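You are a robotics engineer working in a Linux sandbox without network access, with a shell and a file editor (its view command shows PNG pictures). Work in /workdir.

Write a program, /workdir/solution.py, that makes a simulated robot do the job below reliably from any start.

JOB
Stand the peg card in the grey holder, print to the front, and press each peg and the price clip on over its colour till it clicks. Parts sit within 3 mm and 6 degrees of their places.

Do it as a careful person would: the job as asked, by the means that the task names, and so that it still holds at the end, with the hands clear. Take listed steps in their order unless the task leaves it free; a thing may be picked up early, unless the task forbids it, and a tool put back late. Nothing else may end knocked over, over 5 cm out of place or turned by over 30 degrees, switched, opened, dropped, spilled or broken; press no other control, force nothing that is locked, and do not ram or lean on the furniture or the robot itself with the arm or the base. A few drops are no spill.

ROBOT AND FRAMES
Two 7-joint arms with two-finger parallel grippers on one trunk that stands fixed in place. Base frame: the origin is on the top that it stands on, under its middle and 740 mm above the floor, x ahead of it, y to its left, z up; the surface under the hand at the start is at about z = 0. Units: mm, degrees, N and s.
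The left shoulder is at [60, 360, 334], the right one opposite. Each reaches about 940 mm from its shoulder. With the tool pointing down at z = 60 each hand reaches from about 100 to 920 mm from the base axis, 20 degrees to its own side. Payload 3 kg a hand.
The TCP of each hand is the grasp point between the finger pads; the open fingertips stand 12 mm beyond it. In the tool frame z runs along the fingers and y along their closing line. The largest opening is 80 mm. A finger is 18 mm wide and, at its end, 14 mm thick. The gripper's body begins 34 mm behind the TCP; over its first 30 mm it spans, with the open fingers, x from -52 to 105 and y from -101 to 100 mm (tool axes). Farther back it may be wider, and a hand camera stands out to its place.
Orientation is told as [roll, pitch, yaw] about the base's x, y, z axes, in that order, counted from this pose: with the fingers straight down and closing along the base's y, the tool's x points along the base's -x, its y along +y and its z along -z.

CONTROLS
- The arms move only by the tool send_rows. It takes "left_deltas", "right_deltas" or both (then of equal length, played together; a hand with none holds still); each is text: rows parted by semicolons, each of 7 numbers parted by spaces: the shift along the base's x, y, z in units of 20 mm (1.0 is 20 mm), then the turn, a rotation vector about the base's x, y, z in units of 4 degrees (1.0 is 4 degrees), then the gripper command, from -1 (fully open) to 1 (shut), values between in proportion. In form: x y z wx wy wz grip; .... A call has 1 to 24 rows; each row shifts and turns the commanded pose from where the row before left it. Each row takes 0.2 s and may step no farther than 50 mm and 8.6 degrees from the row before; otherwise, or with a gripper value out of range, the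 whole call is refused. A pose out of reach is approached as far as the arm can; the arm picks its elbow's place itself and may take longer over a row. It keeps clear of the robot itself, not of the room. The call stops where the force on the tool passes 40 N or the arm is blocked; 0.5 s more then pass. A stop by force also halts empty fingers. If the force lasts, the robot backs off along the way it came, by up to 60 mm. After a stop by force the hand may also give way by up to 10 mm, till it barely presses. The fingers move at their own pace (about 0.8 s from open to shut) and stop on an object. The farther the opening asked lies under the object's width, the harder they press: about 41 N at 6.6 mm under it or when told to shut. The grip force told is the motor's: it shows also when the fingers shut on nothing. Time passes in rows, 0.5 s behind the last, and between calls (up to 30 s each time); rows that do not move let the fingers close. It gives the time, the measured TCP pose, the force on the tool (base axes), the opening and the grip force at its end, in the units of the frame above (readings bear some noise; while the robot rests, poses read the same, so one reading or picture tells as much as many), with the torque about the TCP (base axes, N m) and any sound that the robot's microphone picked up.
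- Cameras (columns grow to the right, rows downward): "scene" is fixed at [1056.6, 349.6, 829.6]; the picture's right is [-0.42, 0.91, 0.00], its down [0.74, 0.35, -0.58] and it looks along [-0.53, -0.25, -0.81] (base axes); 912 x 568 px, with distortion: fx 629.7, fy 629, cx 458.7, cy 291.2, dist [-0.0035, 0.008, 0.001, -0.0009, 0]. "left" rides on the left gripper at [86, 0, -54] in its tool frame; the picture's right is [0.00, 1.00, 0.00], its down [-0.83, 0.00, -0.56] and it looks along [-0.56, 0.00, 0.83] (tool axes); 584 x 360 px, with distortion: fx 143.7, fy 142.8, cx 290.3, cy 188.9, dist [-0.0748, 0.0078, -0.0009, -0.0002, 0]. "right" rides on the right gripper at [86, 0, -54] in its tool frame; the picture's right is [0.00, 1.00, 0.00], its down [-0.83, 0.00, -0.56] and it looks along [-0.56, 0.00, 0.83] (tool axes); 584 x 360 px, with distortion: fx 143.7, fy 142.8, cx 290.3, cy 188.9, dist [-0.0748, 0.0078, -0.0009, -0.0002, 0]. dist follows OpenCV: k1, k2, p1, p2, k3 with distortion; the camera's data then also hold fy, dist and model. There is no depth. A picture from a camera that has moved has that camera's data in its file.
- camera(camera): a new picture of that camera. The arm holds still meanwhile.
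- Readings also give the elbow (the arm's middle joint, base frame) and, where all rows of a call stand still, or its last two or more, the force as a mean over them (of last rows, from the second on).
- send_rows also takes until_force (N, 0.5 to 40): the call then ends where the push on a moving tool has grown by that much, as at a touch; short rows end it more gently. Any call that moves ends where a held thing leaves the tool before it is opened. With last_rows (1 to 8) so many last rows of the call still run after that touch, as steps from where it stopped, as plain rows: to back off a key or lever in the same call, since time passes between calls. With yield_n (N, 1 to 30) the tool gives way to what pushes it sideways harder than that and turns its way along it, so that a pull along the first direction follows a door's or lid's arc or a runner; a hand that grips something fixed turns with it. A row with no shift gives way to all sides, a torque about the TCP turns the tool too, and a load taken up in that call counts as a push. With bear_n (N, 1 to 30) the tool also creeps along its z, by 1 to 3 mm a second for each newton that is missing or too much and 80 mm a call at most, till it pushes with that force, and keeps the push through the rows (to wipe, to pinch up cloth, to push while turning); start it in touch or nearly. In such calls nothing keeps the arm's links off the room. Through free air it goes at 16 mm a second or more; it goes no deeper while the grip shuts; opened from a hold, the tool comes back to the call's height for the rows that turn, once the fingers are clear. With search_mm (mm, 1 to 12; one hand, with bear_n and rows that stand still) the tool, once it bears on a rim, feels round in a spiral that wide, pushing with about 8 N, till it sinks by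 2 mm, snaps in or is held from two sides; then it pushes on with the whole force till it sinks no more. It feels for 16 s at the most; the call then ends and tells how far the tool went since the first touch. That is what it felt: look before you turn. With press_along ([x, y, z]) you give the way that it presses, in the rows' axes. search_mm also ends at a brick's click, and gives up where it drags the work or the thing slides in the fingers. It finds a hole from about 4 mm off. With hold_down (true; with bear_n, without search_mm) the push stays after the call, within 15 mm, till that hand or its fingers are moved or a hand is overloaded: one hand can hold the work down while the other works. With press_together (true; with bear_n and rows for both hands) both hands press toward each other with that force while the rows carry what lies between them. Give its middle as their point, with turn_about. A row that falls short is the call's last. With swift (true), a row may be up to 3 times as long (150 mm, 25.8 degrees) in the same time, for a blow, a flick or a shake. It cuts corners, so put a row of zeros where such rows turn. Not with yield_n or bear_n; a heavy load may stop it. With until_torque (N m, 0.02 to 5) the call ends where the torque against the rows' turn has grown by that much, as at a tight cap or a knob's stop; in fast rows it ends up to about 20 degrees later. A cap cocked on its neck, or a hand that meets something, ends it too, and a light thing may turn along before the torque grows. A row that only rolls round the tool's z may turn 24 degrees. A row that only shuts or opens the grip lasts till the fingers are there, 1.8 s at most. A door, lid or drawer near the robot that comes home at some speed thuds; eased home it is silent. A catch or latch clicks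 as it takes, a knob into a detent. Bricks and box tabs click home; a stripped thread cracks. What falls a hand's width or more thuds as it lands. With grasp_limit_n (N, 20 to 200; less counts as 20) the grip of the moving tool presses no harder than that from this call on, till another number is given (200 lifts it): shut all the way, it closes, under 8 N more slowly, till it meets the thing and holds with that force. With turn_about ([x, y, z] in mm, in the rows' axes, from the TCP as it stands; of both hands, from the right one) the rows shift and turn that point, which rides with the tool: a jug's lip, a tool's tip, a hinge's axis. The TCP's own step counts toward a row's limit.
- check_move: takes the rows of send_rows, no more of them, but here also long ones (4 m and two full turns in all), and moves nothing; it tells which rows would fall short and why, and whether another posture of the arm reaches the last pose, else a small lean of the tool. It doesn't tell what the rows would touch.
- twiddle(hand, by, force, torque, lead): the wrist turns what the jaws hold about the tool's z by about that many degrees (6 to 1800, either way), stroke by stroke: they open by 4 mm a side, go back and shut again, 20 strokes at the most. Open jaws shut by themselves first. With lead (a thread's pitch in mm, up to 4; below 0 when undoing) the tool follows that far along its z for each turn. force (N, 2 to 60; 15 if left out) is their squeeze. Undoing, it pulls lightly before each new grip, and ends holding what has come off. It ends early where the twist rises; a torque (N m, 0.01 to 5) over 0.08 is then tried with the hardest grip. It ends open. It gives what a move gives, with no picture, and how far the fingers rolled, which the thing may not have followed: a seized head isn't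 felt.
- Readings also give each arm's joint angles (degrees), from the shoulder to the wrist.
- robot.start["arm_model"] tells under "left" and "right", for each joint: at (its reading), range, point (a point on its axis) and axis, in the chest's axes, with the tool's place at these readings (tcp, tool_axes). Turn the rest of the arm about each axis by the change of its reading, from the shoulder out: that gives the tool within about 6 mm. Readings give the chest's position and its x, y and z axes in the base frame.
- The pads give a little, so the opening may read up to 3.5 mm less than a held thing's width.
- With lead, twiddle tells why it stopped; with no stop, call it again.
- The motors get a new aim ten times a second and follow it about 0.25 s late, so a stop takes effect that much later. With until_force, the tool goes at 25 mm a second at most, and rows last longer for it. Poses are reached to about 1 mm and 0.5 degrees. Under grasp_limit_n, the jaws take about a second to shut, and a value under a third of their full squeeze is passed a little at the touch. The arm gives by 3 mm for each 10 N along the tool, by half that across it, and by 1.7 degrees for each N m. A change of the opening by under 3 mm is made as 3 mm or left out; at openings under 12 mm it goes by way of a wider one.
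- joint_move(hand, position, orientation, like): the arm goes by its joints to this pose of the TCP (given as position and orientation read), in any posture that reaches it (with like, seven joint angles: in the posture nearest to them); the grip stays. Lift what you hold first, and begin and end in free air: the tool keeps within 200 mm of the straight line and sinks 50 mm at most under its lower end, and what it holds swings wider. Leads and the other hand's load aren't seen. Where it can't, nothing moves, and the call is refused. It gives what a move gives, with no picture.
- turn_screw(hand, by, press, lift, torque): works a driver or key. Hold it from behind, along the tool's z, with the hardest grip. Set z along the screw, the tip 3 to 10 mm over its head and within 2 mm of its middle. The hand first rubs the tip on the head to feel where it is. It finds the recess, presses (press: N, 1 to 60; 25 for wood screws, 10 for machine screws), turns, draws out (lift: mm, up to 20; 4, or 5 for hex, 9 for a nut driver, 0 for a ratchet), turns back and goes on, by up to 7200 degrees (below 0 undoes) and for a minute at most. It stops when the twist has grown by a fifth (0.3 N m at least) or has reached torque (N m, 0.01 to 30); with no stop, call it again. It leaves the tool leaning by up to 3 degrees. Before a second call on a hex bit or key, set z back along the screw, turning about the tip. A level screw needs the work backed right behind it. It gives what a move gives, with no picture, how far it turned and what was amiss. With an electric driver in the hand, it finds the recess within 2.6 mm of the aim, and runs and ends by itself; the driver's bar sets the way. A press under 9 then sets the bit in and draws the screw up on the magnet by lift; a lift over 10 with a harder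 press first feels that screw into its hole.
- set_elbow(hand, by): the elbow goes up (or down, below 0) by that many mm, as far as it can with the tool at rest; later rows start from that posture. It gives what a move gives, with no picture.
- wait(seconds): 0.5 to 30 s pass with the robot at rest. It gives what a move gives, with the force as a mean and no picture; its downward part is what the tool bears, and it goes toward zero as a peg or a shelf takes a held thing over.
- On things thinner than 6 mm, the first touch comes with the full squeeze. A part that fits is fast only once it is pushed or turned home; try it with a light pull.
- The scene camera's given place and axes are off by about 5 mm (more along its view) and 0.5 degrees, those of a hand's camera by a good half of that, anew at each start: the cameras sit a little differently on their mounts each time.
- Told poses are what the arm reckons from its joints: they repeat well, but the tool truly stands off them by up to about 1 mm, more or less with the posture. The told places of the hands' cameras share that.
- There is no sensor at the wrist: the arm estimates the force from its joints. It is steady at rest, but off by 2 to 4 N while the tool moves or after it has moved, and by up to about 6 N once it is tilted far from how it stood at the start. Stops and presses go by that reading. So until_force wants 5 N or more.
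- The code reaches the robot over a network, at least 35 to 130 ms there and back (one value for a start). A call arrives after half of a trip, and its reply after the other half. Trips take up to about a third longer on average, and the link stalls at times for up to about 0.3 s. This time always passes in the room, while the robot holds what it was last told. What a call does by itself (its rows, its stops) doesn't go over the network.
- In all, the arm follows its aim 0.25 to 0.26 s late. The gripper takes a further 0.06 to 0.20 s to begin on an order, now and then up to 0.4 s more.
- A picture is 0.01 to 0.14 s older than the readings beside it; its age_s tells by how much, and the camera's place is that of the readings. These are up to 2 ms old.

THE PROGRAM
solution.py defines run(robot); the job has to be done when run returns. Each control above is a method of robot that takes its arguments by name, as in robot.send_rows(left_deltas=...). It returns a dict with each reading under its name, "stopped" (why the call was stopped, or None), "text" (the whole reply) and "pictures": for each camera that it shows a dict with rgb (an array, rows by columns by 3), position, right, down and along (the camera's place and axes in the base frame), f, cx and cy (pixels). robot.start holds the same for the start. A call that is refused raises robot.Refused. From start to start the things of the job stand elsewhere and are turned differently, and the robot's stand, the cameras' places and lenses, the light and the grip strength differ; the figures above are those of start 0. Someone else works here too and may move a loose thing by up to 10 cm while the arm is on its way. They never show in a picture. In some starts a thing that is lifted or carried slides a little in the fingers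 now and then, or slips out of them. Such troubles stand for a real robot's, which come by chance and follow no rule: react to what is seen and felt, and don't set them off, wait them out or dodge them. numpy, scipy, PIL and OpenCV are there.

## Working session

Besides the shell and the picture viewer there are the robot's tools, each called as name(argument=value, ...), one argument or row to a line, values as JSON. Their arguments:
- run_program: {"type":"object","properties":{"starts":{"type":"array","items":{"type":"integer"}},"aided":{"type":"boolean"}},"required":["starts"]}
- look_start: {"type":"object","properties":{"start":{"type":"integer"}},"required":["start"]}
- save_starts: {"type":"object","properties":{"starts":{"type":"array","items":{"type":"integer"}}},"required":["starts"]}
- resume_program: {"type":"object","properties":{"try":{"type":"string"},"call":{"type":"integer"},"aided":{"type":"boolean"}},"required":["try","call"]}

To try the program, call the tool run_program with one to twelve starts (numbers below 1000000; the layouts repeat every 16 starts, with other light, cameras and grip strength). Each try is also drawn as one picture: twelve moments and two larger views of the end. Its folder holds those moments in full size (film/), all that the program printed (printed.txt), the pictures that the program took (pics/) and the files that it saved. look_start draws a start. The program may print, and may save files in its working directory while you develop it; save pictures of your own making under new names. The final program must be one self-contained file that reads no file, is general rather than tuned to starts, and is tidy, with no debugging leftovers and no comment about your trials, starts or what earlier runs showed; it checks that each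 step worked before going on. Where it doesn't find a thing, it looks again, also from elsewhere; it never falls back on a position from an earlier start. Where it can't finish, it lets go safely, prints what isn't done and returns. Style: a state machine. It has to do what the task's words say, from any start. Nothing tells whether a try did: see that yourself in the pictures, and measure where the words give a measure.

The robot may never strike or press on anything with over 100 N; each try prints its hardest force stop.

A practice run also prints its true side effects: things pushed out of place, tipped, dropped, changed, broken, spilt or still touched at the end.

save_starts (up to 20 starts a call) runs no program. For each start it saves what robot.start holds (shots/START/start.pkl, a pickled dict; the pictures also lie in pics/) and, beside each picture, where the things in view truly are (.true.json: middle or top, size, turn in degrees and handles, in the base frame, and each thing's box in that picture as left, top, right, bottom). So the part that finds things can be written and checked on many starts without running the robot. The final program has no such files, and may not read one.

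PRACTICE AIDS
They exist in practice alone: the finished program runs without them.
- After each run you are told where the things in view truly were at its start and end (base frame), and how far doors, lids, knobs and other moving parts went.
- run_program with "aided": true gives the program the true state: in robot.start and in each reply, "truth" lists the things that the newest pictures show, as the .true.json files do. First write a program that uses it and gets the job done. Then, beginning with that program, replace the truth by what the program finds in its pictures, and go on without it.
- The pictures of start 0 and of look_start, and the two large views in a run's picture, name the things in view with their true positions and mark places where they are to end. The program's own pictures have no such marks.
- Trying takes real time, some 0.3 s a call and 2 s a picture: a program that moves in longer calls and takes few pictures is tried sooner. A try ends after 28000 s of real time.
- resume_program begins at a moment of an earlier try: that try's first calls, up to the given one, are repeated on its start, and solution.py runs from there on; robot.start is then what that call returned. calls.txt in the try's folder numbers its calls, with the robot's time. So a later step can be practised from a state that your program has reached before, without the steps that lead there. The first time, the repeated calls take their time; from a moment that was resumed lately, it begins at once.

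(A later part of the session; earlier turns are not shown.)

```bash
cd /workdir && cat src/60_planner.py
```

```text
# ---------------------------------------------------------------- planning the moves

TRAVEL_GAP, WORK_GAP = 14.0, 1.5    # kept from all things in free travel, and close to the work
SHOULDER_ROOM = 300.0               # a raised hand stays this far from the shoulders
HOVER, CARD_HOVER, TRAVEL_HEIGHT = 32.0, 60.0, 220.0
NUDGES = ((0, 0), (0, 1), (0, -1), (1, 0), (-1, 0), (0, 2), (0, -2))
VIEW_SHIFTS = sorted(itertools.product((0, 40, 80, 140, 200), (0, 5, -5, 10, -10)),       # mm up, degrees round
                     key=lambda pair: pair[0] + 12 * abs(pair[1]))
WRIST_BOX = np.array([((0, 145), (-85, 85), (152, 270))])


def clearance(poses, boxes, things):
    """The least gap, up to 30 mm, from the boxes at these poses to the things and the table."""
    cloud = np.vstack([np.empty((0, 3))] + [thing.cloud for thing in things])
    least, outermost = 30.0, corners(boxes)
    for T in poses:
        placed = apply(T, outermost)
        low, high = placed.min(0), placed.max(0)
        near = cloud[cloud[:, 2] > low[2] - least]
        near = apply(inverse(T), near[((near > low - least) & (near < high + least)).all(1)])[:, None]
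        gaps = np.linalg.norm(near - np.clip(near, boxes[..., 0], boxes[..., 1]), axis=2)
        least = min(low[2], gaps.min(initial=least))
    return least


@dataclass
class Grasp:
    """A way to hold a thing: T is the hand's pose in the thing's frame."""
    thing: Thing
    T: np.ndarray
    width: float
    opening: float
    cost: float = 0.0
    tolerance: float = 2.5          # of the width
    misses: int = 0                 # attempts at fitting the thing that have failed
    origin: np.ndarray = None       # where the thing was taken from

    @property
    def hand(self):
        return self.thing.T @ self.T

    def nudge(self, size):
        """A small shift that differs from one attempt to the next."""
        return shift(*np.multiply(size, NUDGES[self.misses % len(NUDGES)]))


def card_grasps(card):
    return [Grasp(card, pose((0, 0, z), turn, lean), 3.0, 36.0, 3 * lean)
            for turn in (0, 180) for lean, z in ((0, 79), (8, 83))]


def part_grasp(part, z, turn, lean, cost):
    """A grasp across a part at some height. Unturned, it is by the broad sides."""
    half_length, half_width, _ = part.shape.bounds[:, 1]
    width, room = (2 * half_length, 12) if turn % 180 else (2 * half_width, 16)
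    return Grasp(part, pose((0, 0, z), turn, lean), width, width + room, cost)


def head_grasps(part):
    """Grasps from above: by the broad sides, or else by the very top of the other two."""
    top = part.shape.bounds[2, 1]
    for turn, lean in itertools.product((0, 180), (0, 10, -10, 18, -18, 25, -25, 32, 39, 46, 53)):
        cost = abs(lean) + 4 * (lean < 0)
        yield part_grasp(part, top - 8 + max(lean - 25, 0) / 3, turn, lean, cost)
        yield part_grasp(part, top + 3.5, turn + 90, lean, cost + 70)


def waist_grasps(part):
    top = part.shape.bounds[2, 1]
    return [part_grasp(part, top - depth, turn, lean, 25 - depth + abs(lean))
            for turn in (0, 180) for depth in (25, 18, 12) for lean in (0, 10, -10, 20, -20)]


def loose_grasps(part, card):
    """Grasps for a part that lies anyhow.

    The best are across its head and allow standing it up. Next to the card there is room only
    for fingers that close along that, and they take the part whichever way it turns between them.
    """
    top, (x, y, _), middle = part.shape.bounds[2, 1], part.T[:3, 2], part.middle[:3, 3]
    across = [part_grasp(part, z, turn, lean, cost + abs(lean) + 100 * (not -50 < lean < 62))
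              for turn in range(0, 360, 90) for lean in np.arange(-180, 180, 7.5)
              for z, cost in ((top - 12, 0), (top / 2, 150), (12, 200))]
    wide = [Grasp(part, inverse(part.T) @ pose(middle, yaw + turn) @ pose((back * np.sign(lean), 0, 0), 0, lean),
                  42, 80, 500 + 5 * back, tolerance=34)
            for yaw in (np.degrees(np.arctan2(y, x)), yaw_of(card.T)) for turn in (90, -90)
            for lean in range(-55, 56, 5) for back in (0, 4)]
    for grasp in across + wide:
        if tilt_of(grasp.hand) < 58 and abs(grasp.hand[2, 1]) < .35:
            least = max(0, WORK_GAP + 1.1 - clearance([grasp.hand], hand_boxes(grasp.opening), ()))
            for rise in np.arange(least, 13, 5):
                yield replace(grasp, T=inverse(part.T) @ raised(grasp.hand, rise),
                              cost=grasp.cost + tilt_of(grasp.hand) / 3 + 2 * rise)


class Planner:
    """Finds and follows ways for the hands that keep clear of the things in the scene."""

    def __init__(self, scene):
        self.scene = scene

    def gap(self, arm, poses, opening, ignore=()):
        """The least gap on a way, for the hand, the wrist behind it, and what it holds."""
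        held = arm.held
        things = self.scene.things(held and held.thing, *ignore)
        poses = poses[:1] + [T for A, B in zip(poses, poses[1:]) for T in line(A, B, 9)]
        sway = np.outer((0, 1, 0), (-1, 1)) * tilt_of(poses[-1]) / 2
        bodies = [(poses, hand_boxes(opening)), (map(arm.wrist_frame, poses), WRIST_BOX + sway)]
        if held:
            bodies.append(([T @ inverse(held.T) for T in poses], held.thing.shape.bounds[None]))
        return min(clearance(*body, things) for body in bodies)

    def gates(self, arm, T, z, opening):
        """Poses at height z that the hand can rise to from T in a straight line."""
        away = arm.from_nearer_shoulder(T)
        missing = SHOULDER_ROOM - np.linalg.norm(away)
        gates = [at_height(T, max(z, T[2, 3]))]
        if missing > 0:
            ways = [apply(pose(yaw=turn), unit(away)) * missing * (1 + abs(turn) / 140)
                    for turn in np.array([35, 0, 70, -35, -70]) * np.sign(T[1, 3])]
            gates = [shift(*way) @ gates[0] for way in ways] + gates
        least = min(5.0, self.gap(arm, [T], opening)) - .5
        return [gate for gate in gates if arm.spans(gate) and self.gap(arm, [T, gate], opening) > least]

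    def routes(self, arm, goal, opening):
        """Ways to the goal, the lowest first: up, round the shoulder, and down."""
        start = arm.T
        low, high = sorted((start[2, 3], goal[2, 3]))
        high = max(low, min(high, TRAVEL_HEIGHT))
        for z in np.r_[high + np.array([0, 25, 50, 80, 120, 170, 230]), evenly(high, low, 60)[1:]]:
            for up, down in itertools.product(self.gates(arm, start, z, opening)[:2],
                                              self.gates(arm, goal, z, opening)[:2]):
                arc = arm.swing(up, down)
                if all(map(arm.spans, arc)) and self.gap(arm, [up] + arc, opening) > TRAVEL_GAP:
                    yield line(start, up, 36), arc, line(down, goal, 30)

    def way(self, arm, goal, opening=None, beyond=()):
        """The poses of a route that the robot says it can follow, and go on from; or None."""
        for legs in itertools.islice(self.routes(arm, goal, opening or arm.opening), 2):
            if arm.can_follow([*legs, *([T] for T in beyond)]):
                return [T for leg in legs for T in leg + leg[-1:] * (len(leg) > 1)]
        return None

    def go(self, arm, goals, room=WORK_GAP):
        """Travel to the first of the goals that is free and can be reached, and give it."""
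        for goal in filter(arm.spans, goals):
            if self.gap(arm, [goal], arm.opening) > room and (poses := self.way(arm, goal)):
                arm.travel(poses)
                return goal
        raise Trouble(f'the {arm.name} hand has no free way')

    def view(self, arm, T):
        """Take a picture from this pose, or from one near it that is in reach."""
        bearing, radius, z, roll, *lean = arm.to_polar(T)
        roll = np.clip(roll, 10 - ROLL_RANGE, ROLL_RANGE - 10)
        self.go(arm, [arm.from_polar(bearing + aside * arm.side, np.clip(radius, 300, 740), z + up, roll, *lean)
                      for up, aside in VIEW_SHIFTS], TRAVEL_GAP)
        return arm.look()
```

```bash
cd /workdir && sed -n 1,290p src/70_job.py
```

```text
# ---------------------------------------------------------------- the job

SURVEY_VIEWS = ((280, 150, 0), (400, 190, 90), (620, 150, 90), (730, 130, 180))     # ahead, to the front, yaw
SURVEY_HEIGHT = 310.0
LOW_PARK = (400, 470, [-30, 0, 127, 0, 83, 0])      # range, height, and the joints after the first
HIGH_PARK = (380, 720, [-10, 0, 72, 0, 118, 0])
CARRY_HEIGHTS = (35, 60, 95)            # of the card's foot over the table
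PLACE_ERROR, TURN_ERROR, LEAN_ERROR = 2.5, 4.5, 1.3
HARDEST_PRESS = 33.0
CARD_SLIDING = (10, .5, 10, 1, 8, .5)   # play of a thing in the fingers
PART_SLIDING = (.4, .5, 4, .5, 6, .5)
CLEAR_SLIDE = (2, 0, 3.5, 3, 6, 3)      # less than this cannot be told from the camera's error
MOST_TROUBLES = 12                      # in a row, with no step done between them
MOST_TRIES, MOST_REGRIPS = 8, 4         # for one bar
MOST_STATES = 300


def misplacement(thing, place):
    """How far the middle of a thing is off its place, as a share of what is accepted."""
    twist = to_twist(inverse(thing.middle) @ place @ inverse(thing.T) @ thing.middle)
    return max(np.linalg.norm(twist[:3]) / PLACE_ERROR, np.linalg.norm(twist[3:]) / TURN_ERROR)


def feet_off(card, place):
    """How far the card's two lower corners are off a place at most: along, across and upward."""
    feet = np.array([(-150, 0, 0), (150, 0, 0)])
    return np.abs(apply(inverse(place) @ card.T, feet) - feet).max(0)


class Job:
    """The state machine. Each state does one step, checks it, and gives the next state."""

    def __init__(self, robot):
        readings = dict(robot.start)
        self.robot = robot
        self.arms = [Arm(robot, name, readings) for name in ('left', 'right')]
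        self.front_arm, self.back_arm = self.arms
        self.arm = self.front_arm
        self.scene = Scene()
        self.planner = Planner(self.scene)
        self.card_stands = False
        self.bar = None                 # the colour bar that is being served
        self.spots = []                 # where a stray part for it may be
        self.clicked, self.searched = set(), set()
        self.troubles = 0
        self.tries, self.regrips = Counter(), Counter()
        self.tried_grasps = []

    def run(self):
        state = self.begin
        for _ in range(MOST_STATES):
            note('STATE', state.__name__, self.bar)
            try:
                state = state()
            except (Trouble, self.robot.Refused) as trouble:
                print(f'{state.__name__}: {trouble}')
                note('TROUBLE', trouble)
                self.troubles += 1
                self.tries[self.bar] += 1
                state = self.recover
            if state is None or self.troubles > MOST_TROUBLES:
                break
        self.finish()

    # ------------------------------------------------------------ states: the card

    def begin(self):
        """The arm on the side that the print faces, where the rails stand, does most of the work."""
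        hands = {arm.name: (arm.T, arm.opening) for arm in self.arms}
        plan = Plan([Picture(data, np.zeros(6), *hands.get(name, ()))
                     for name, data in self.robot.start['pictures'].items()])
        leftward = (sum(-T[1, 1] for T in plan.search(CARD_PROBES, range(0, 360, 4), 0))
                    + sum(np.clip(T[1, 3] / 150, -1, 1) for T in plan.search(RAIL_PROBES, range(-90, 90, 6), 0, 2, 120)))
        if leftward < 0:
            self.swap_arms()
        for arm in self.arms:
            if arm.T[2, 3] < SURVEY_HEIGHT:
                arm.move(at_height(arm.T, SURVEY_HEIGHT))
            arm.calibrate()
        note('begin', leftward, [arm.mount for arm in self.arms])
        return self.survey

    def survey(self):
        scene = self.scene
        scene.survey(self.table_views(), self.card_stands)
        note('survey', self.arm.mount, [(p.name, p.T[:2, 3].round(1).tolist()) for p in scene.things()])
        if self.card_stands:
            return self.take_part
        return self.check_card if scene.card_in_holder else self.take_card

    def take_card(self):
        """A hand sees a card that it holds only edge on, so one carries while the other watches."""
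        scene, before = self.scene, self.scene.card.T
        self.planner.go(self.front_arm, [scene.holder.T @ pose((x, -205, 230), 90, -25) for x in (0, 50, -50)])
        self.arm = self.back_arm
        grasp = self.approach(card_grasps(scene.card), CARD_HOVER)
        seen = fit([self.front_arm.look()], dict.fromkeys((scene.card, scene.holder), NEARLY_KNOWN),
                   scene.things(), (3, 2, 2))
        note('rest', *seen.values(), to_twist(inverse(before) @ scene.card.T), to_twist(grasp.T))
        if seen[scene.card] < WELL_SEEN or distance(before, scene.card.T) > 4:
            raise Trouble('the card is not where it was')
        self.grip(grasp, CARRY_HEIGHTS[0] - REST_FLOOR)
        return self.carry_card

    def carry_card(self):
        """Carry it one short step, so low that it stays between the fingers even if it slides down."""
        arm, card, seat = self.arm, self.scene.card, self.scene.card_seat
        self.watch_card()
        if arm.held.T[2, 3] > CARD_EDGE - 10:
            return self.regrip_card
        ways = [[at_height(upright(T), z) for T in (card.T, seat)] for z in CARRY_HEIGHTS]
        level, goal = next((way for way in ways if self.planner.gap(arm, way @ arm.held.T, arm.opening) > 4), ways[0])
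        if (feet_off(card, goal) < (1, 2, 3)).all():
            return self.stand_card
        share = min(1, 15 / feet_off(card, goal).max()) * (feet_off(card, level)[2] < 3)
        arm.move(stepped(level, *np.multiply(share, step_between(level, goal))) @ arm.held.T, 8)
        return self.carry_card

    def regrip_card(self):
        """Rest a card that has slid on what is under it, and take it lower down."""
        arm, card = self.arm, self.scene.card
        self.touch_down()
        self.watch_card()
        grasp = min(card_grasps(card), key=lambda grasp: grasp.cost + arm.roll_to(grasp.hand))
        grasp.origin = arm.held.origin
        arm.set_opening(13)
        arm.held = None
        self.grip(grasp, 0)
        return self.carry_card

    def stand_card(self):
        arm, card, seat = self.arm, self.scene.card, self.scene.card_seat
        for height, aim in ((12, seat @ arm.held.nudge(.7)), (-1.5, seat)):
            arm.move(raised(aim @ arm.held.T, height), 2, until_force=7)
            self.watch_card()
            if feet_off(card, raised(seat, max(height, 0)))[2] > 3:
                arm.held.misses += 1
                raise Trouble('the card does not go into the holder')
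        self.release(CARD_HOVER)
        return self.check_card

    def check_card(self):
        scene = self.scene
        seen = scene.place_standing_card(self.card_views((-75, 75), -60))
        note('card', seen, to_twist(inverse(scene.card_seat) @ scene.card.T))
        if seen < WELL_SEEN or distance(scene.card.T, scene.card_seat) > 4:
            raise Trouble('the card does not stand in the holder')
        self.card_stands, self.troubles = True, 0
        return self.take_part

    # ------------------------------------------------------------ states: the pegs and the clip

    def take_part(self):
        scene = self.scene
        bare = [bar for bar in range(len(BAR_PLACES)) if bar not in scene.mounted and self.tries[bar] < MOST_TRIES]
        if not bare:
            return self.inspect
        for self.bar in bare:
            if scene.lacks(self.colour) and self.colour not in self.searched:
                return self.search
        for self.bar in bare:
            if grasp := self.approach_with_either(self.options()):
                break
        else:
            return self.search
        part, before = grasp.thing, grasp.thing.T
        seen = fit([self.arm.look()], {part: (4, 4, 0, 0, 0, 1)}, scene.things())
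        note('hover', part.name, round(seen[part], 2), to_twist(inverse(before) @ part.T), to_twist(grasp.T))
        if seen[part] < WELL_SEEN or distance(before, part.T) > 4:
            if self.troubles % 2:
                return self.doubt(part)
            raise Trouble(f'the {part.name} is not where it was')
        self.grip(grasp, HOVER)
        return self.slide_on

    def slide_on(self):
        """Carry the part over its bar, line it up with the card as that leans, and lower it."""
        arm, scene, held = self.arm, self.scene, self.arm.held
        part, depth = held.thing, slot_depth(held.thing.colour)
        seats = sorted(scene.seats(self.bar),
                       key=lambda seat: 30 * self.shortfall(arm, seat, held) + arm.roll_to(seat @ held.T))
        self.planner.go(arm, [raised(seat @ held.T, depth + 25) for seat in seats])
        for _ in range(3):
            picture = arm.look()
            self.watch_part(picture)
            seen = scene.place_standing_card([picture], LEANING)
            note('lean', round(seen, 2), to_twist(inverse(scene.card_seat) @ scene.card.T))
            if seen < PARTLY_SEEN:
                raise Trouble('the card is not seen under the hand')
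            seat = scene.seat(self.bar, part.T) @ held.nudge((1, 2.5))
            aside = np.linalg.norm((inverse(seat) @ part.T)[:2, 3])
            arm.settle(seat @ shift(z=depth + 13) @ held.T)
            if aside < 4:
                break
        arm.move(seat @ shift(z=max(depth - 14, depth / 2)) @ held.T, 5, until_force=7)
        note('slid', (inverse(seat) @ part.T)[:3, 3] - (0, 0, depth))
        if part.T[2, 3] > seat[2, 3] + depth - 8 or not arm.holds:
            raise Trouble(f'the {part.name} does not slide on')
        return self.press_on

    def press_on(self):
        """Set the card upright by the part, and press that straight down."""
        arm, scene, held = self.arm, self.scene, self.arm.held
        part, height = held.thing, arm.T[2, 3]
        scene.card.move_to(scene.upright_card)
        seat = scene.seat(self.bar, part.T)
        short = min(self.shortfall(arm, seat, held), slot_depth(part.colour) / 2)
        arm.settle(at_height(seat @ held.T, height), 1.5)
        heard = self.press(seat @ held.T, short) + self.release(HOVER + 18)
        if part in scene.waiting:
            scene.waiting.remove(part)
            scene.mounted[self.bar] = part
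        if heard.rfind('snap') > heard.rfind('pop'):
            self.clicked.add(self.bar)
            self.troubles = 0
        elif 'pop' in heard:
            self.clicked.discard(self.bar)
        if self.bar in self.clicked:
            part.T = seat
        if (short or self.bar not in self.clicked) and self.regrips[self.bar] < 2:
            return self.regrip
        return self.take_part

    def regrip(self):
        """Take a part that sits on the card anew, lower down and by its broad sides."""
        self.regrips[self.bar] += 1
        self.check_parts(BAR_PLACES[self.bar] + spread(25, 2), [self.bar])
        self.grip(self.approach(waist_grasps(self.scene.mounted[self.bar]), HOVER + 18), 0)
        return self.press_on

    def inspect(self):
        scene = self.scene
        self.check_parts((-90, 0, 90), list(scene.mounted))
        wrong = self.wrong_bars()
        if abs(to_twist(inverse(scene.card_seat) @ scene.card.T)[3]) > LEAN_ERROR:
            wrong += sorted(scene.mounted, key=lambda bar: abs(BAR_PLACES[bar]))[:1]
        note('wrong', wrong, to_twist(inverse(scene.card_seat) @ scene.card.T))
        for self.bar in wrong:
            if self.regrips[self.bar] < MOST_REGRIPS:
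                return self.regrip
        return None

    # ------------------------------------------------------------ states: putting things right

    def recover(self):
        arm, scene = self.arm, self.scene
        self.robot.camera(camera='scene')  # DEV
        if arm.holds and arm.held.thing is scene.card:
            return self.carry_card
        if arm.holds and arm.held.thing in scene.waiting:
            arm.held.misses += 1
            arm.move(raised(arm.T, 35), 15)
            return self.slide_on if arm.held.misses < 4 and tilt_of(arm.held.origin) < 1 else self.set_down
        if arm.held:
            self.release(0)
        if arm.T[2, 3] < SURVEY_HEIGHT:
            arm.move(raised(arm.T, 50), 15)
        if not scene.holder:
            self.swap_arms()
        self.park(arm)
        return self.survey

    def search(self):
        """Look all over the table and the card for a part that does not stand ready."""
        scene = self.scene
        self.searched.add(self.colour)
        self.tries[self.bar] += 1
        if not scene.lacks(self.colour):
            return self.doubt(next(part for part in scene.waiting if part.colour == self.colour))
        pictures = self.table_views() + self.card_views((110, -110), 60, SURVEY_HEIGHT)
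        self.spots = scene.stray_spots(pictures, self.colour)
        note('spots', self.colour, self.spots)
        return self.examine

    def examine(self):
        """Look closely and from three sides at a spot where a part may be."""
        scene = self.scene
        if not self.spots:
            raise Trouble(f'no {self.colour} part is in sight')
        spot = self.spots.pop(0)
        part = scene.find_stray(self.close_views(spot), self.colour, spot)
        if part is None or not scene.is_new(part):
            return self.examine
        if (bar := scene.bar_under(part)) is not None:
            self.bar, scene.mounted[bar] = bar, part
            return self.regrip
        scene.waiting.append(part)
        if tilt_of(part.T) > 6:
            return self.pick_up
        part.T = upright(part.middle) @ inverse(part.middle) @ part.T
```

```bash
cd /workdir && sed -n 290,550p src/70_job.py; cat dev/build.sh dev/e10.py dev/tap.py dev/rep.py dev/st.sh
```

```text
        part.T = upright(part.middle) @ inverse(part.middle) @ part.T
        return self.take_part

    def pick_up(self):
        part = self.scene.waiting[-1]
        ways = [(arm, grasp) for grasp in loose_grasps(part, self.scene.card) for arm in self.arms]
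        grasp = self.approach_with_either(self.feasible(ways, HOVER))
        if not grasp:
            print(f'pick_up: the {part.name} is out of reach')
            return self.take_part
        note('loose', to_twist(grasp.T), grasp.cost)
        self.grip(grasp, HOVER + 15)
        return self.set_down

    def set_down(self):
        """Stand the part in the open, or lay it there if the grasp does not allow that."""
        arm, held = self.arm, self.arm.held
        lying = min((pose(pitch=90) @ pose(yaw=spin) @ held.T for spin in range(0, 360, 90)), key=tilt_of)
        standing = clearance([held.T], hand_boxes(held.opening), ()) > 3 and tilt_of(held.T) < 62
        hands = [held.T] * int(standing) + [at_height(lying, 20), at_height(shift(*-arm.T[:3, 3]) @ arm.T, 50)]
        spots = self.scene.free_spots()[:6]
        self.planner.go(arm, [raised(pose(spot, yaw) @ hand, HOVER)
                              for hand in hands for yaw in (180, 150, 210, 0, 30, -30) for spot in spots], 25)
        self.touch_down()
        self.release(HOVER)
        return self.doubt(held.thing)

    def finish(self):
        """Put back what is still held, take the hands away, and tell what is not done."""
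        arm, scene = self.arm, self.scene
        if arm.holds and arm.held.thing not in scene.mounted.values():
            with suppress(Trouble, self.robot.Refused):
                self.planner.go(arm, [raised(arm.held.origin @ arm.held.T, HOVER)])
            self.touch_down()
        if arm.held:
            self.release(CARD_HOVER)
        for arm in self.arms:
            with suppress(Trouble, self.robot.Refused):
                self.park(arm)
        if not self.card_stands:
            print('Not done: the card does not stand in the holder, and no part is on it.')
            return
        for bar, colour in enumerate(scene.bar_colours):
            if bar not in scene.mounted or bar in self.wrong_bars():
                print(f'Not done: no {colour} part sits clicked and straight over bar {bar + 1}.')

    # ------------------------------------------------------------ choosing arms and grasps

    @property
    def colour(self):
        return self.scene.bar_colours[self.bar]

    def swap_arms(self):
        self.front_arm, self.back_arm = self.back_arm, self.front_arm

    def make_ready(self, arm, target=None):
        """Take the other arm out of this one's way, and untwist this one."""
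        other, = (each for each in self.arms if each is not arm)
        self.park(other, target)
        if arm.twisted:
            self.park(arm)

    def park(self, arm, target=None):
        """Raise an arm out of the way. Its shoulder is slimmest toward where it points."""
        bearing, (radius, z, joints) = 0.0, HIGH_PARK if arm is self.front_arm else LOW_PARK
        if target is not None and arm.to_polar(target)[1] < SHOULDER_ROOM:
            bearing, (radius, z, joints) = float(arm.to_polar(target)[0]), HIGH_PARK
        goal = arm.from_polar(bearing, radius, z, 45 * arm.side, 0, 0)
        if distance(arm.T, goal) > 60:
            if arm.T[2, 3] < 380:
                now, _, _, roll, *_ = arm.to_polar(arm.T)
                goals = [arm.from_polar(now * part, 450, 420, roll * .8, 0, 0) for part in (.7, 0)]
                self.planner.go(arm, goals + [at_height(arm.T, 390)])
            arm.reposture(goal, [-bearing, *joints])

    def effort(self, arm, grasp):
        failures = sum(np.abs(to_twist(inverse(T) @ grasp.hand)).max() < 5 for T in self.tried_grasps)
        in_the_open = min(self.front_arm.to_polar(grasp.hand)[1], SHOULDER_ROOM)
        return (grasp.cost + arm.roll_to(grasp.hand) / 60 + 25 * (arm is not self.arm)
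                + 10 * (arm is not self.front_arm) + 60 * failures + in_the_open / 4)

    def feasible(self, ways, hover):
        """Those pairs of an arm and a grasp for which there is room, the easiest first."""
        ways = [(arm, grasp) for arm, grasp in ways if arm.spans(grasp.hand)]
        for arm, grasp in sorted(ways, key=lambda way: self.effort(*way)):
            descent = [raised(grasp.hand, hover), grasp.hand]
            if self.planner.gap(arm, descent, grasp.opening, [grasp.thing]) > WORK_GAP + 1:
                yield arm, grasp

    def options(self):
        """Ways to take a standing part so that it can be put on the bar."""
        ready = [part for part in self.scene.waiting if part.colour == self.colour and tilt_of(part.T) < 1]
        ways = [(arm, grasp) for part in ready for grasp in head_grasps(part) for arm in self.arms]
        return ((arm, grasp) for arm, grasp in self.feasible(ways, HOVER)
                if any(self.shortfall(arm, seat, grasp) < np.inf for seat in self.scene.seats(self.bar)))

    def shortfall(self, arm, seat, grasp):
        """How far short of its seat a part must be let go, for the hand to keep clear."""
        things = self.scene.things(grasp.thing)
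        for height, lowest in ((0, -3), (11, 11), (16, 16)):
            T = raised(seat @ grasp.T, lowest)
            stays_on = height <= slot_depth(grasp.thing.colour) / 2
            if stays_on and arm.spans(T) and clearance([T], hand_boxes(grasp.opening), things) > WORK_GAP:
                return height
        return np.inf

    def reach_over(self, arm, grasp, hover):
        """Travel to over the grasp, if the hand can go down from there with some reach to spare."""
        spare = shift(*-5 * unit(arm.from_nearer_shoulder(grasp.hand))) @ raised(grasp.hand, -3)
        way = self.planner.way(arm, raised(grasp.hand, hover), max(grasp.opening, arm.opening), [grasp.hand, spare])
        if way:
            self.arm, arm.asked_opening = arm, grasp.opening
            arm.travel(way)
        return bool(way)

    def approach(self, grasps, hover):
        """Bring the working hand over the best of the grasps, and give that."""
        for arm, grasp in self.feasible([(self.arm, grasp) for grasp in grasps], hover):
            if self.reach_over(arm, grasp, hover):
                return grasp
        raise Trouble(f'the {grasps[0].thing.name} is out of reach')

    def approach_with_either(self, ways):
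        """Bring a hand over its grasp by the first of the ways that works, and give that; or None."""
        for arm, grasp in ways:
            self.make_ready(arm, grasp.hand)
            if self.reach_over(arm, grasp, HOVER):
                return grasp
        return None

    # ------------------------------------------------------------ looking

    def views(self, places):
        self.arm = self.front_arm
        self.make_ready(self.arm)
        return [self.planner.view(self.arm, T) for T in places]

    def table_views(self):
        """After a trouble they are taken from other places."""
        side, ahead = self.front_arm.side, 15 * self.troubles
        return self.views(pose((x + ahead, side * y, SURVEY_HEIGHT), -side * yaw) for x, y, yaw in SURVEY_VIEWS)

    def card_views(self, xs, y=-30, z=205):
        return self.views(self.scene.holder.T @ pose((x, y, z), 90) for x in xs)

    def close_views(self, spot):
        x, y, _ = spot - apply(self.scene.holder.T, (0, -150, 0))
        outward = np.degrees(np.arctan2(y, x))
        return self.views(pose(spot, outward + turn) @ shift(-20, 0, 90) for turn in (-90, 0, 90))

    def doubt(self, part):
        """Forget a part, and give the state that looks for it where it was thought to be."""
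        self.scene.waiting.remove(part)
        self.spots = [part.middle[:3, 3]]
        return self.examine

    def watch_card(self):
        """Measure how the card lies in the hand."""
        arm, held = self.arm, self.arm.held
        card = held.thing
        guesses = [arm.T @ pose((x, 0, z), 0, pitch) @ inverse(held.T)
                   for pitch in (0, 7, -7, 14, -14) for x, z in ((0, 0), (0, -15), (0, -30), (10, 0), (-10, 0))]
        seen = best_fit([self.front_arm.look()], card, guesses, CARD_SLIDING, self.scene.things(),
                        WIDE_SEARCH[1:], .8, held.T)
        note('watch', round(seen, 2), to_twist(inverse(self.scene.card_seat) @ card.T), to_twist(inverse(card.T) @ arm.T))
        if seen < WELL_SEEN or not arm.holds:
            raise Trouble('the card is not seen in the hand')
        held.T = inverse(card.T) @ arm.T

    def watch_part(self, picture):
        """Measure how the part lies in the hand. A slide aside looks like one down, which is likelier."""
        arm, held = self.arm, self.arm.held
        part = held.thing
        guesses = [arm.T @ pose((0, 0, z), 0, pitch) @ inverse(held.T) for pitch in (0, 12, -12) for z in (0, -6, -12)]
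        seen = best_fit([picture], part, guesses, PART_SLIDING, self.scene.things(),
                        (6, 4, 2.5, 1.5, 1.5), .75, held.T)
        slide = to_twist(inverse(arm.T) @ part.T @ held.T)
        note('inhand', round(seen, 2), slide, 2.0 * (np.abs(slide) > CLEAR_SLIDE)[2:].any())
        if seen < .5 or not arm.holds:
            raise Trouble(f'the {part.name} is not seen in the hand')
        held.T = held.T @ inverse(from_twist(slide * (np.abs(slide) > CLEAR_SLIDE)))
        part.T = arm.T @ inverse(held.T)

    def check_parts(self, xs, bars):
        scene, pictures = self.scene, self.card_views(xs)
        scene.place_standing_card(pictures)
        for bar in bars:
            seen = scene.place_mounted_part(pictures, bar)
            part = scene.mounted[bar]  # DEV
            note('final', bar, bar in self.clicked, round(seen, 2), to_twist(inverse(scene.seat(bar, part.T) @ shift(z=34)) @ part.T @ shift(z=34)))
            if seen < .5:
                self.clicked.discard(bar)
                raise Trouble(f'the {scene.mounted.pop(bar).name} is not on the card')

    def wrong_bars(self):
        scene = self.scene
        return [bar for bar, part in scene.mounted.items()
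                if bar not in self.clicked or part.colour != scene.bar_colours[bar]
                or misplacement(part, scene.seat(bar, part.T)) > 1]

    # ------------------------------------------------------------ handling

    def grip(self, grasp, lift):
        arm, name = self.arm, grasp.thing.name
        self.tried_grasps.append(grasp.hand)
        self.searched.discard(grasp.thing.colour)
        arm.settle(at_height(grasp.hand, arm.T[2, 3] - 8), 1.5)
        if arm.move(grasp.hand, 6, until_force=9) or distance(arm.T, grasp.hand) > 4:
            raise Trouble(f'the fingers do not get down to the {name}')
        arm.settle(grasp.hand, 1.2)
        arm.set_opening(0)
        error = (inverse(grasp.hand) @ arm.T)[:3, 3]
        arm.held = replace(grasp, T=grasp.T @ shift(error[0], 0, error[2]),
                           origin=grasp.thing.T if lift else grasp.origin)
        if not arm.holds:
            raise Trouble(f'the fingers missed the {name}')
        stopped = lift and arm.move(raised(arm.T, lift), 10)
        if stopped or not arm.holds:
            raise Trouble(f'the {name} did not come up')

    def press(self, home, short):
        """Push down, step by step, till the part clicks or is that far short of home. Gives the sounds."""
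        arm, heard = self.arm, ''
        for _ in range(25):
            height, spare = arm.T[2, 3] - home[2, 3], HARDEST_PRESS - arm.force[2]
            if height < (short + .7 if short else -3) or spare < 0:
                break
            last = 'snap' in heard
            step = min(2 if last else 3.5, 1 + spare / 3)
            stopped = arm.push(raised(home, max(height - step, short - 1 if short else -5)))
            heard += arm.heard
            if stopped or last:
                break
        note('press', heard, round(arm.T[2, 3] - home[2, 3], 1), round(arm.force[2]))
        arm.relax()
        return heard + arm.heard

    def touch_down(self):
        """Lower what the hand holds till it rests on something."""
        arm = self.arm
        hand = apply(arm.T, corners(hand_boxes(arm.held.opening)))
        drop = min(arm.held.thing.cloud[:, 2].min() + .5, hand[:, 2].min() - 2)
        arm.move(raised(arm.T, -drop), 3, until_force=6)

    def release(self, rise):
        """Let go and rise. Gives the sounds."""
        arm = self.arm
        opening, arm.held = arm.held.opening, None
        arm.set_opening(opening)
        heard = arm.heard
        arm.move(raised(arm.T, rise), 16)
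        return heard + arm.heard


def run(robot):
    Job(robot).run()
#!/bin/bash
# build.sh final | dev [extra files]
cd /workdir
if [ "$1" = final ]; then cat src/[1-9]*.py | grep -vE '^\s*note\(|# DEV$' > solution.py
else shift; cat src/[1-9]*.py "$@" dev/tap.py > solution.py; fi
python -m py_compile solution.py && wc -l solution.py; rm -rf __pycache__


class Drop(Job):
    looks=0; rng=None
    def begin(self):
        self.rng=np.random.default_rng(int(self.robot.start['pictures']['scene']['f']*1000)); self.drop={1,4,7,10,12}
        self.when=int(self.rng.integers(1,6))
        return super().begin()
    def watch_card(self):
        super().watch_card(); self.looks+=1
        if self.looks==self.when:
            note('DROP card'); self.arm.set_opening(12); self.arm.set_opening(0)
    def slide_on(self):
        arm,scene,held=self.arm,self.scene,self.arm.held
        if self.bar not in self.drop: return super().slide_on()
        self.drop.remove(self.bar); way=None
        for s in scene.seats(self.bar):
            way=way or self.planner.way(arm,raised(s@held.T,slot_depth(held.thing.colour)+25))
        k=int(self.rng.integers(0,len(way)+1)); note('DROP',held.thing.name,k,len(way))
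        if k: arm.travel(way[:k])
        arm.set_opening(held.width+8); arm.set_opening(0)
        raise Trouble('dropped')
def run(robot): Drop(robot).run()


# ======== dev logging ========
import pickle as _pk, time as _tm, traceback as _tb
class _Tap:
    def __init__(s, robot):
        s._r = robot; s.Refused = robot.Refused; s.start = {k: v for k, v in robot.start.items() if k != 'truth'}
        s.log = [('start', {}, s._strip(robot.start))]; s.n = 0
    def _strip(s, r):
        r = dict(r)
        if r.get('pictures'):
            r['pictures'] = {c: {**p, 'rgb': cv2.imencode('.png', p['rgb'])[1].tobytes()} for c, p in r['pictures'].items()}
        return r
    def __getattr__(s, name):
        f = getattr(s._r, name)
        def call(**k):
            try: r = f(**k)
            except s.Refused as e:
                s.log.append((name, k, {'refused': str(e)})); note('REFUSED', name, str(e)[:200]); raise
            s.log.append((name, k, s._strip(r))); s.n += 1
            if name == 'check_move': note('  #%d check' % s.n, r['text'][:140].replace('\n', ' '))
            elif name == 'camera': note('  #%d camera' % s.n, k['camera'])
            else:
                for h in ('left', 'right'):
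                    if h + '_deltas' in k or k.get('hand') == h:
                        note('  #%d t%.0f' % (s.n, r['time_s']), h[0], r[h + '_position'], r[h + '_orientation'], 'F', r[h + '_ft_force'], 'w', r[h + '_gripper_width'], r[h + '_gripper_force'], {a: b for a, b in k.items() if 'deltas' not in a} or '', r.get('heard') or '', (r['stopped'] or '')[:110])
            s.truth = r.get('truth')
            return {k: v for k, v in r.items() if k != 'truth'}
        return call
_notes = []
def note(*a):
    with np.printoptions(precision=2, suppress=True, linewidth=250):
        _notes.append(' '.join(str(x) for x in a))
_run = run
def run(robot):
    t = _Tap(robot)
    try: _run(t)
    except Exception:
        note(_tb.format_exc()); raise
    finally:
        _pk.dump(t.log, open('calls.pkl', 'wb')); open('notes.txt', 'w').write('\n'.join(_notes) + '\n')
"""rep.py RUNPREFIX : summary per try"""
import re,glob,sys,numpy as np
np.set_printoptions(suppress=True,precision=1,linewidth=200)
num=lambda l:np.array([float(v) for v in re.findall(r'-?\d+\.\d*',l)])
for run in sorted(glob.glob('/workdir/runs/%s*'%sys.argv[1]),key=lambda r:int(r.split('start')[1])):
    N=open(run+'/notes.txt').read().split('\n'); G=lambda k:[l for l in N if l.startswith(k)]
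    F=np.array([num(l) for l in G('final')][-13:]); s=int(run.split('start')[1])
    print(run[14:],'L%d'%(s%16),'calls',len(G('  #')),'surv',len(G('survey')),'regrip',len(G('STATE regrip')),'clicked',sum('True' in l for l in G('final')[-13:]),
      ('sup %.2f worst %s'%(F[:,0].min(),np.abs(F[:,1:]).max(0))) if len(F) else '','leansup',min([num(l)[0] for l in G('lean')]+[1]),[(l.split(']')[0][7:],float(num(l)[-3])) for l in G('wrong')])
    for i,l in enumerate(N):
        c=lambda:([m for m in N[:i+1] if m.startswith('  #')] or ['#0'])[-1].split()[0]
        if l.startswith(('TROUBLE','Traceback','REFUSED')): print('    ',c(),l[:170])
        if l.startswith('  #') and re.search(r' (thud|pop)',l): print('    ',c(),re.search(r' (thud|pop)',l)[1])
        if l.startswith('inhand'):
            v=num(l)
            if v[-1]>1.2 or v[0]<.8: print('    ',c(),l[:150])
#!/bin/bash
# st.sh run : stray story
awk '/^  #/{c=$1} /^(DROP|stray|loose|TROUBLE|Traceback|STATE regrip_card)/{if($0!=last && $0!="TROUBLE dropped") print c,$0; last=$0}' /workdir/runs/$1/notes.txt | sed 's/np.float64//g;s/[(),]//g;s/  */ /g' | cut -c1-${2:-125}
```

```bash
cd /workdir && dev/build.sh dev
```

```text
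1797 solution.py
```

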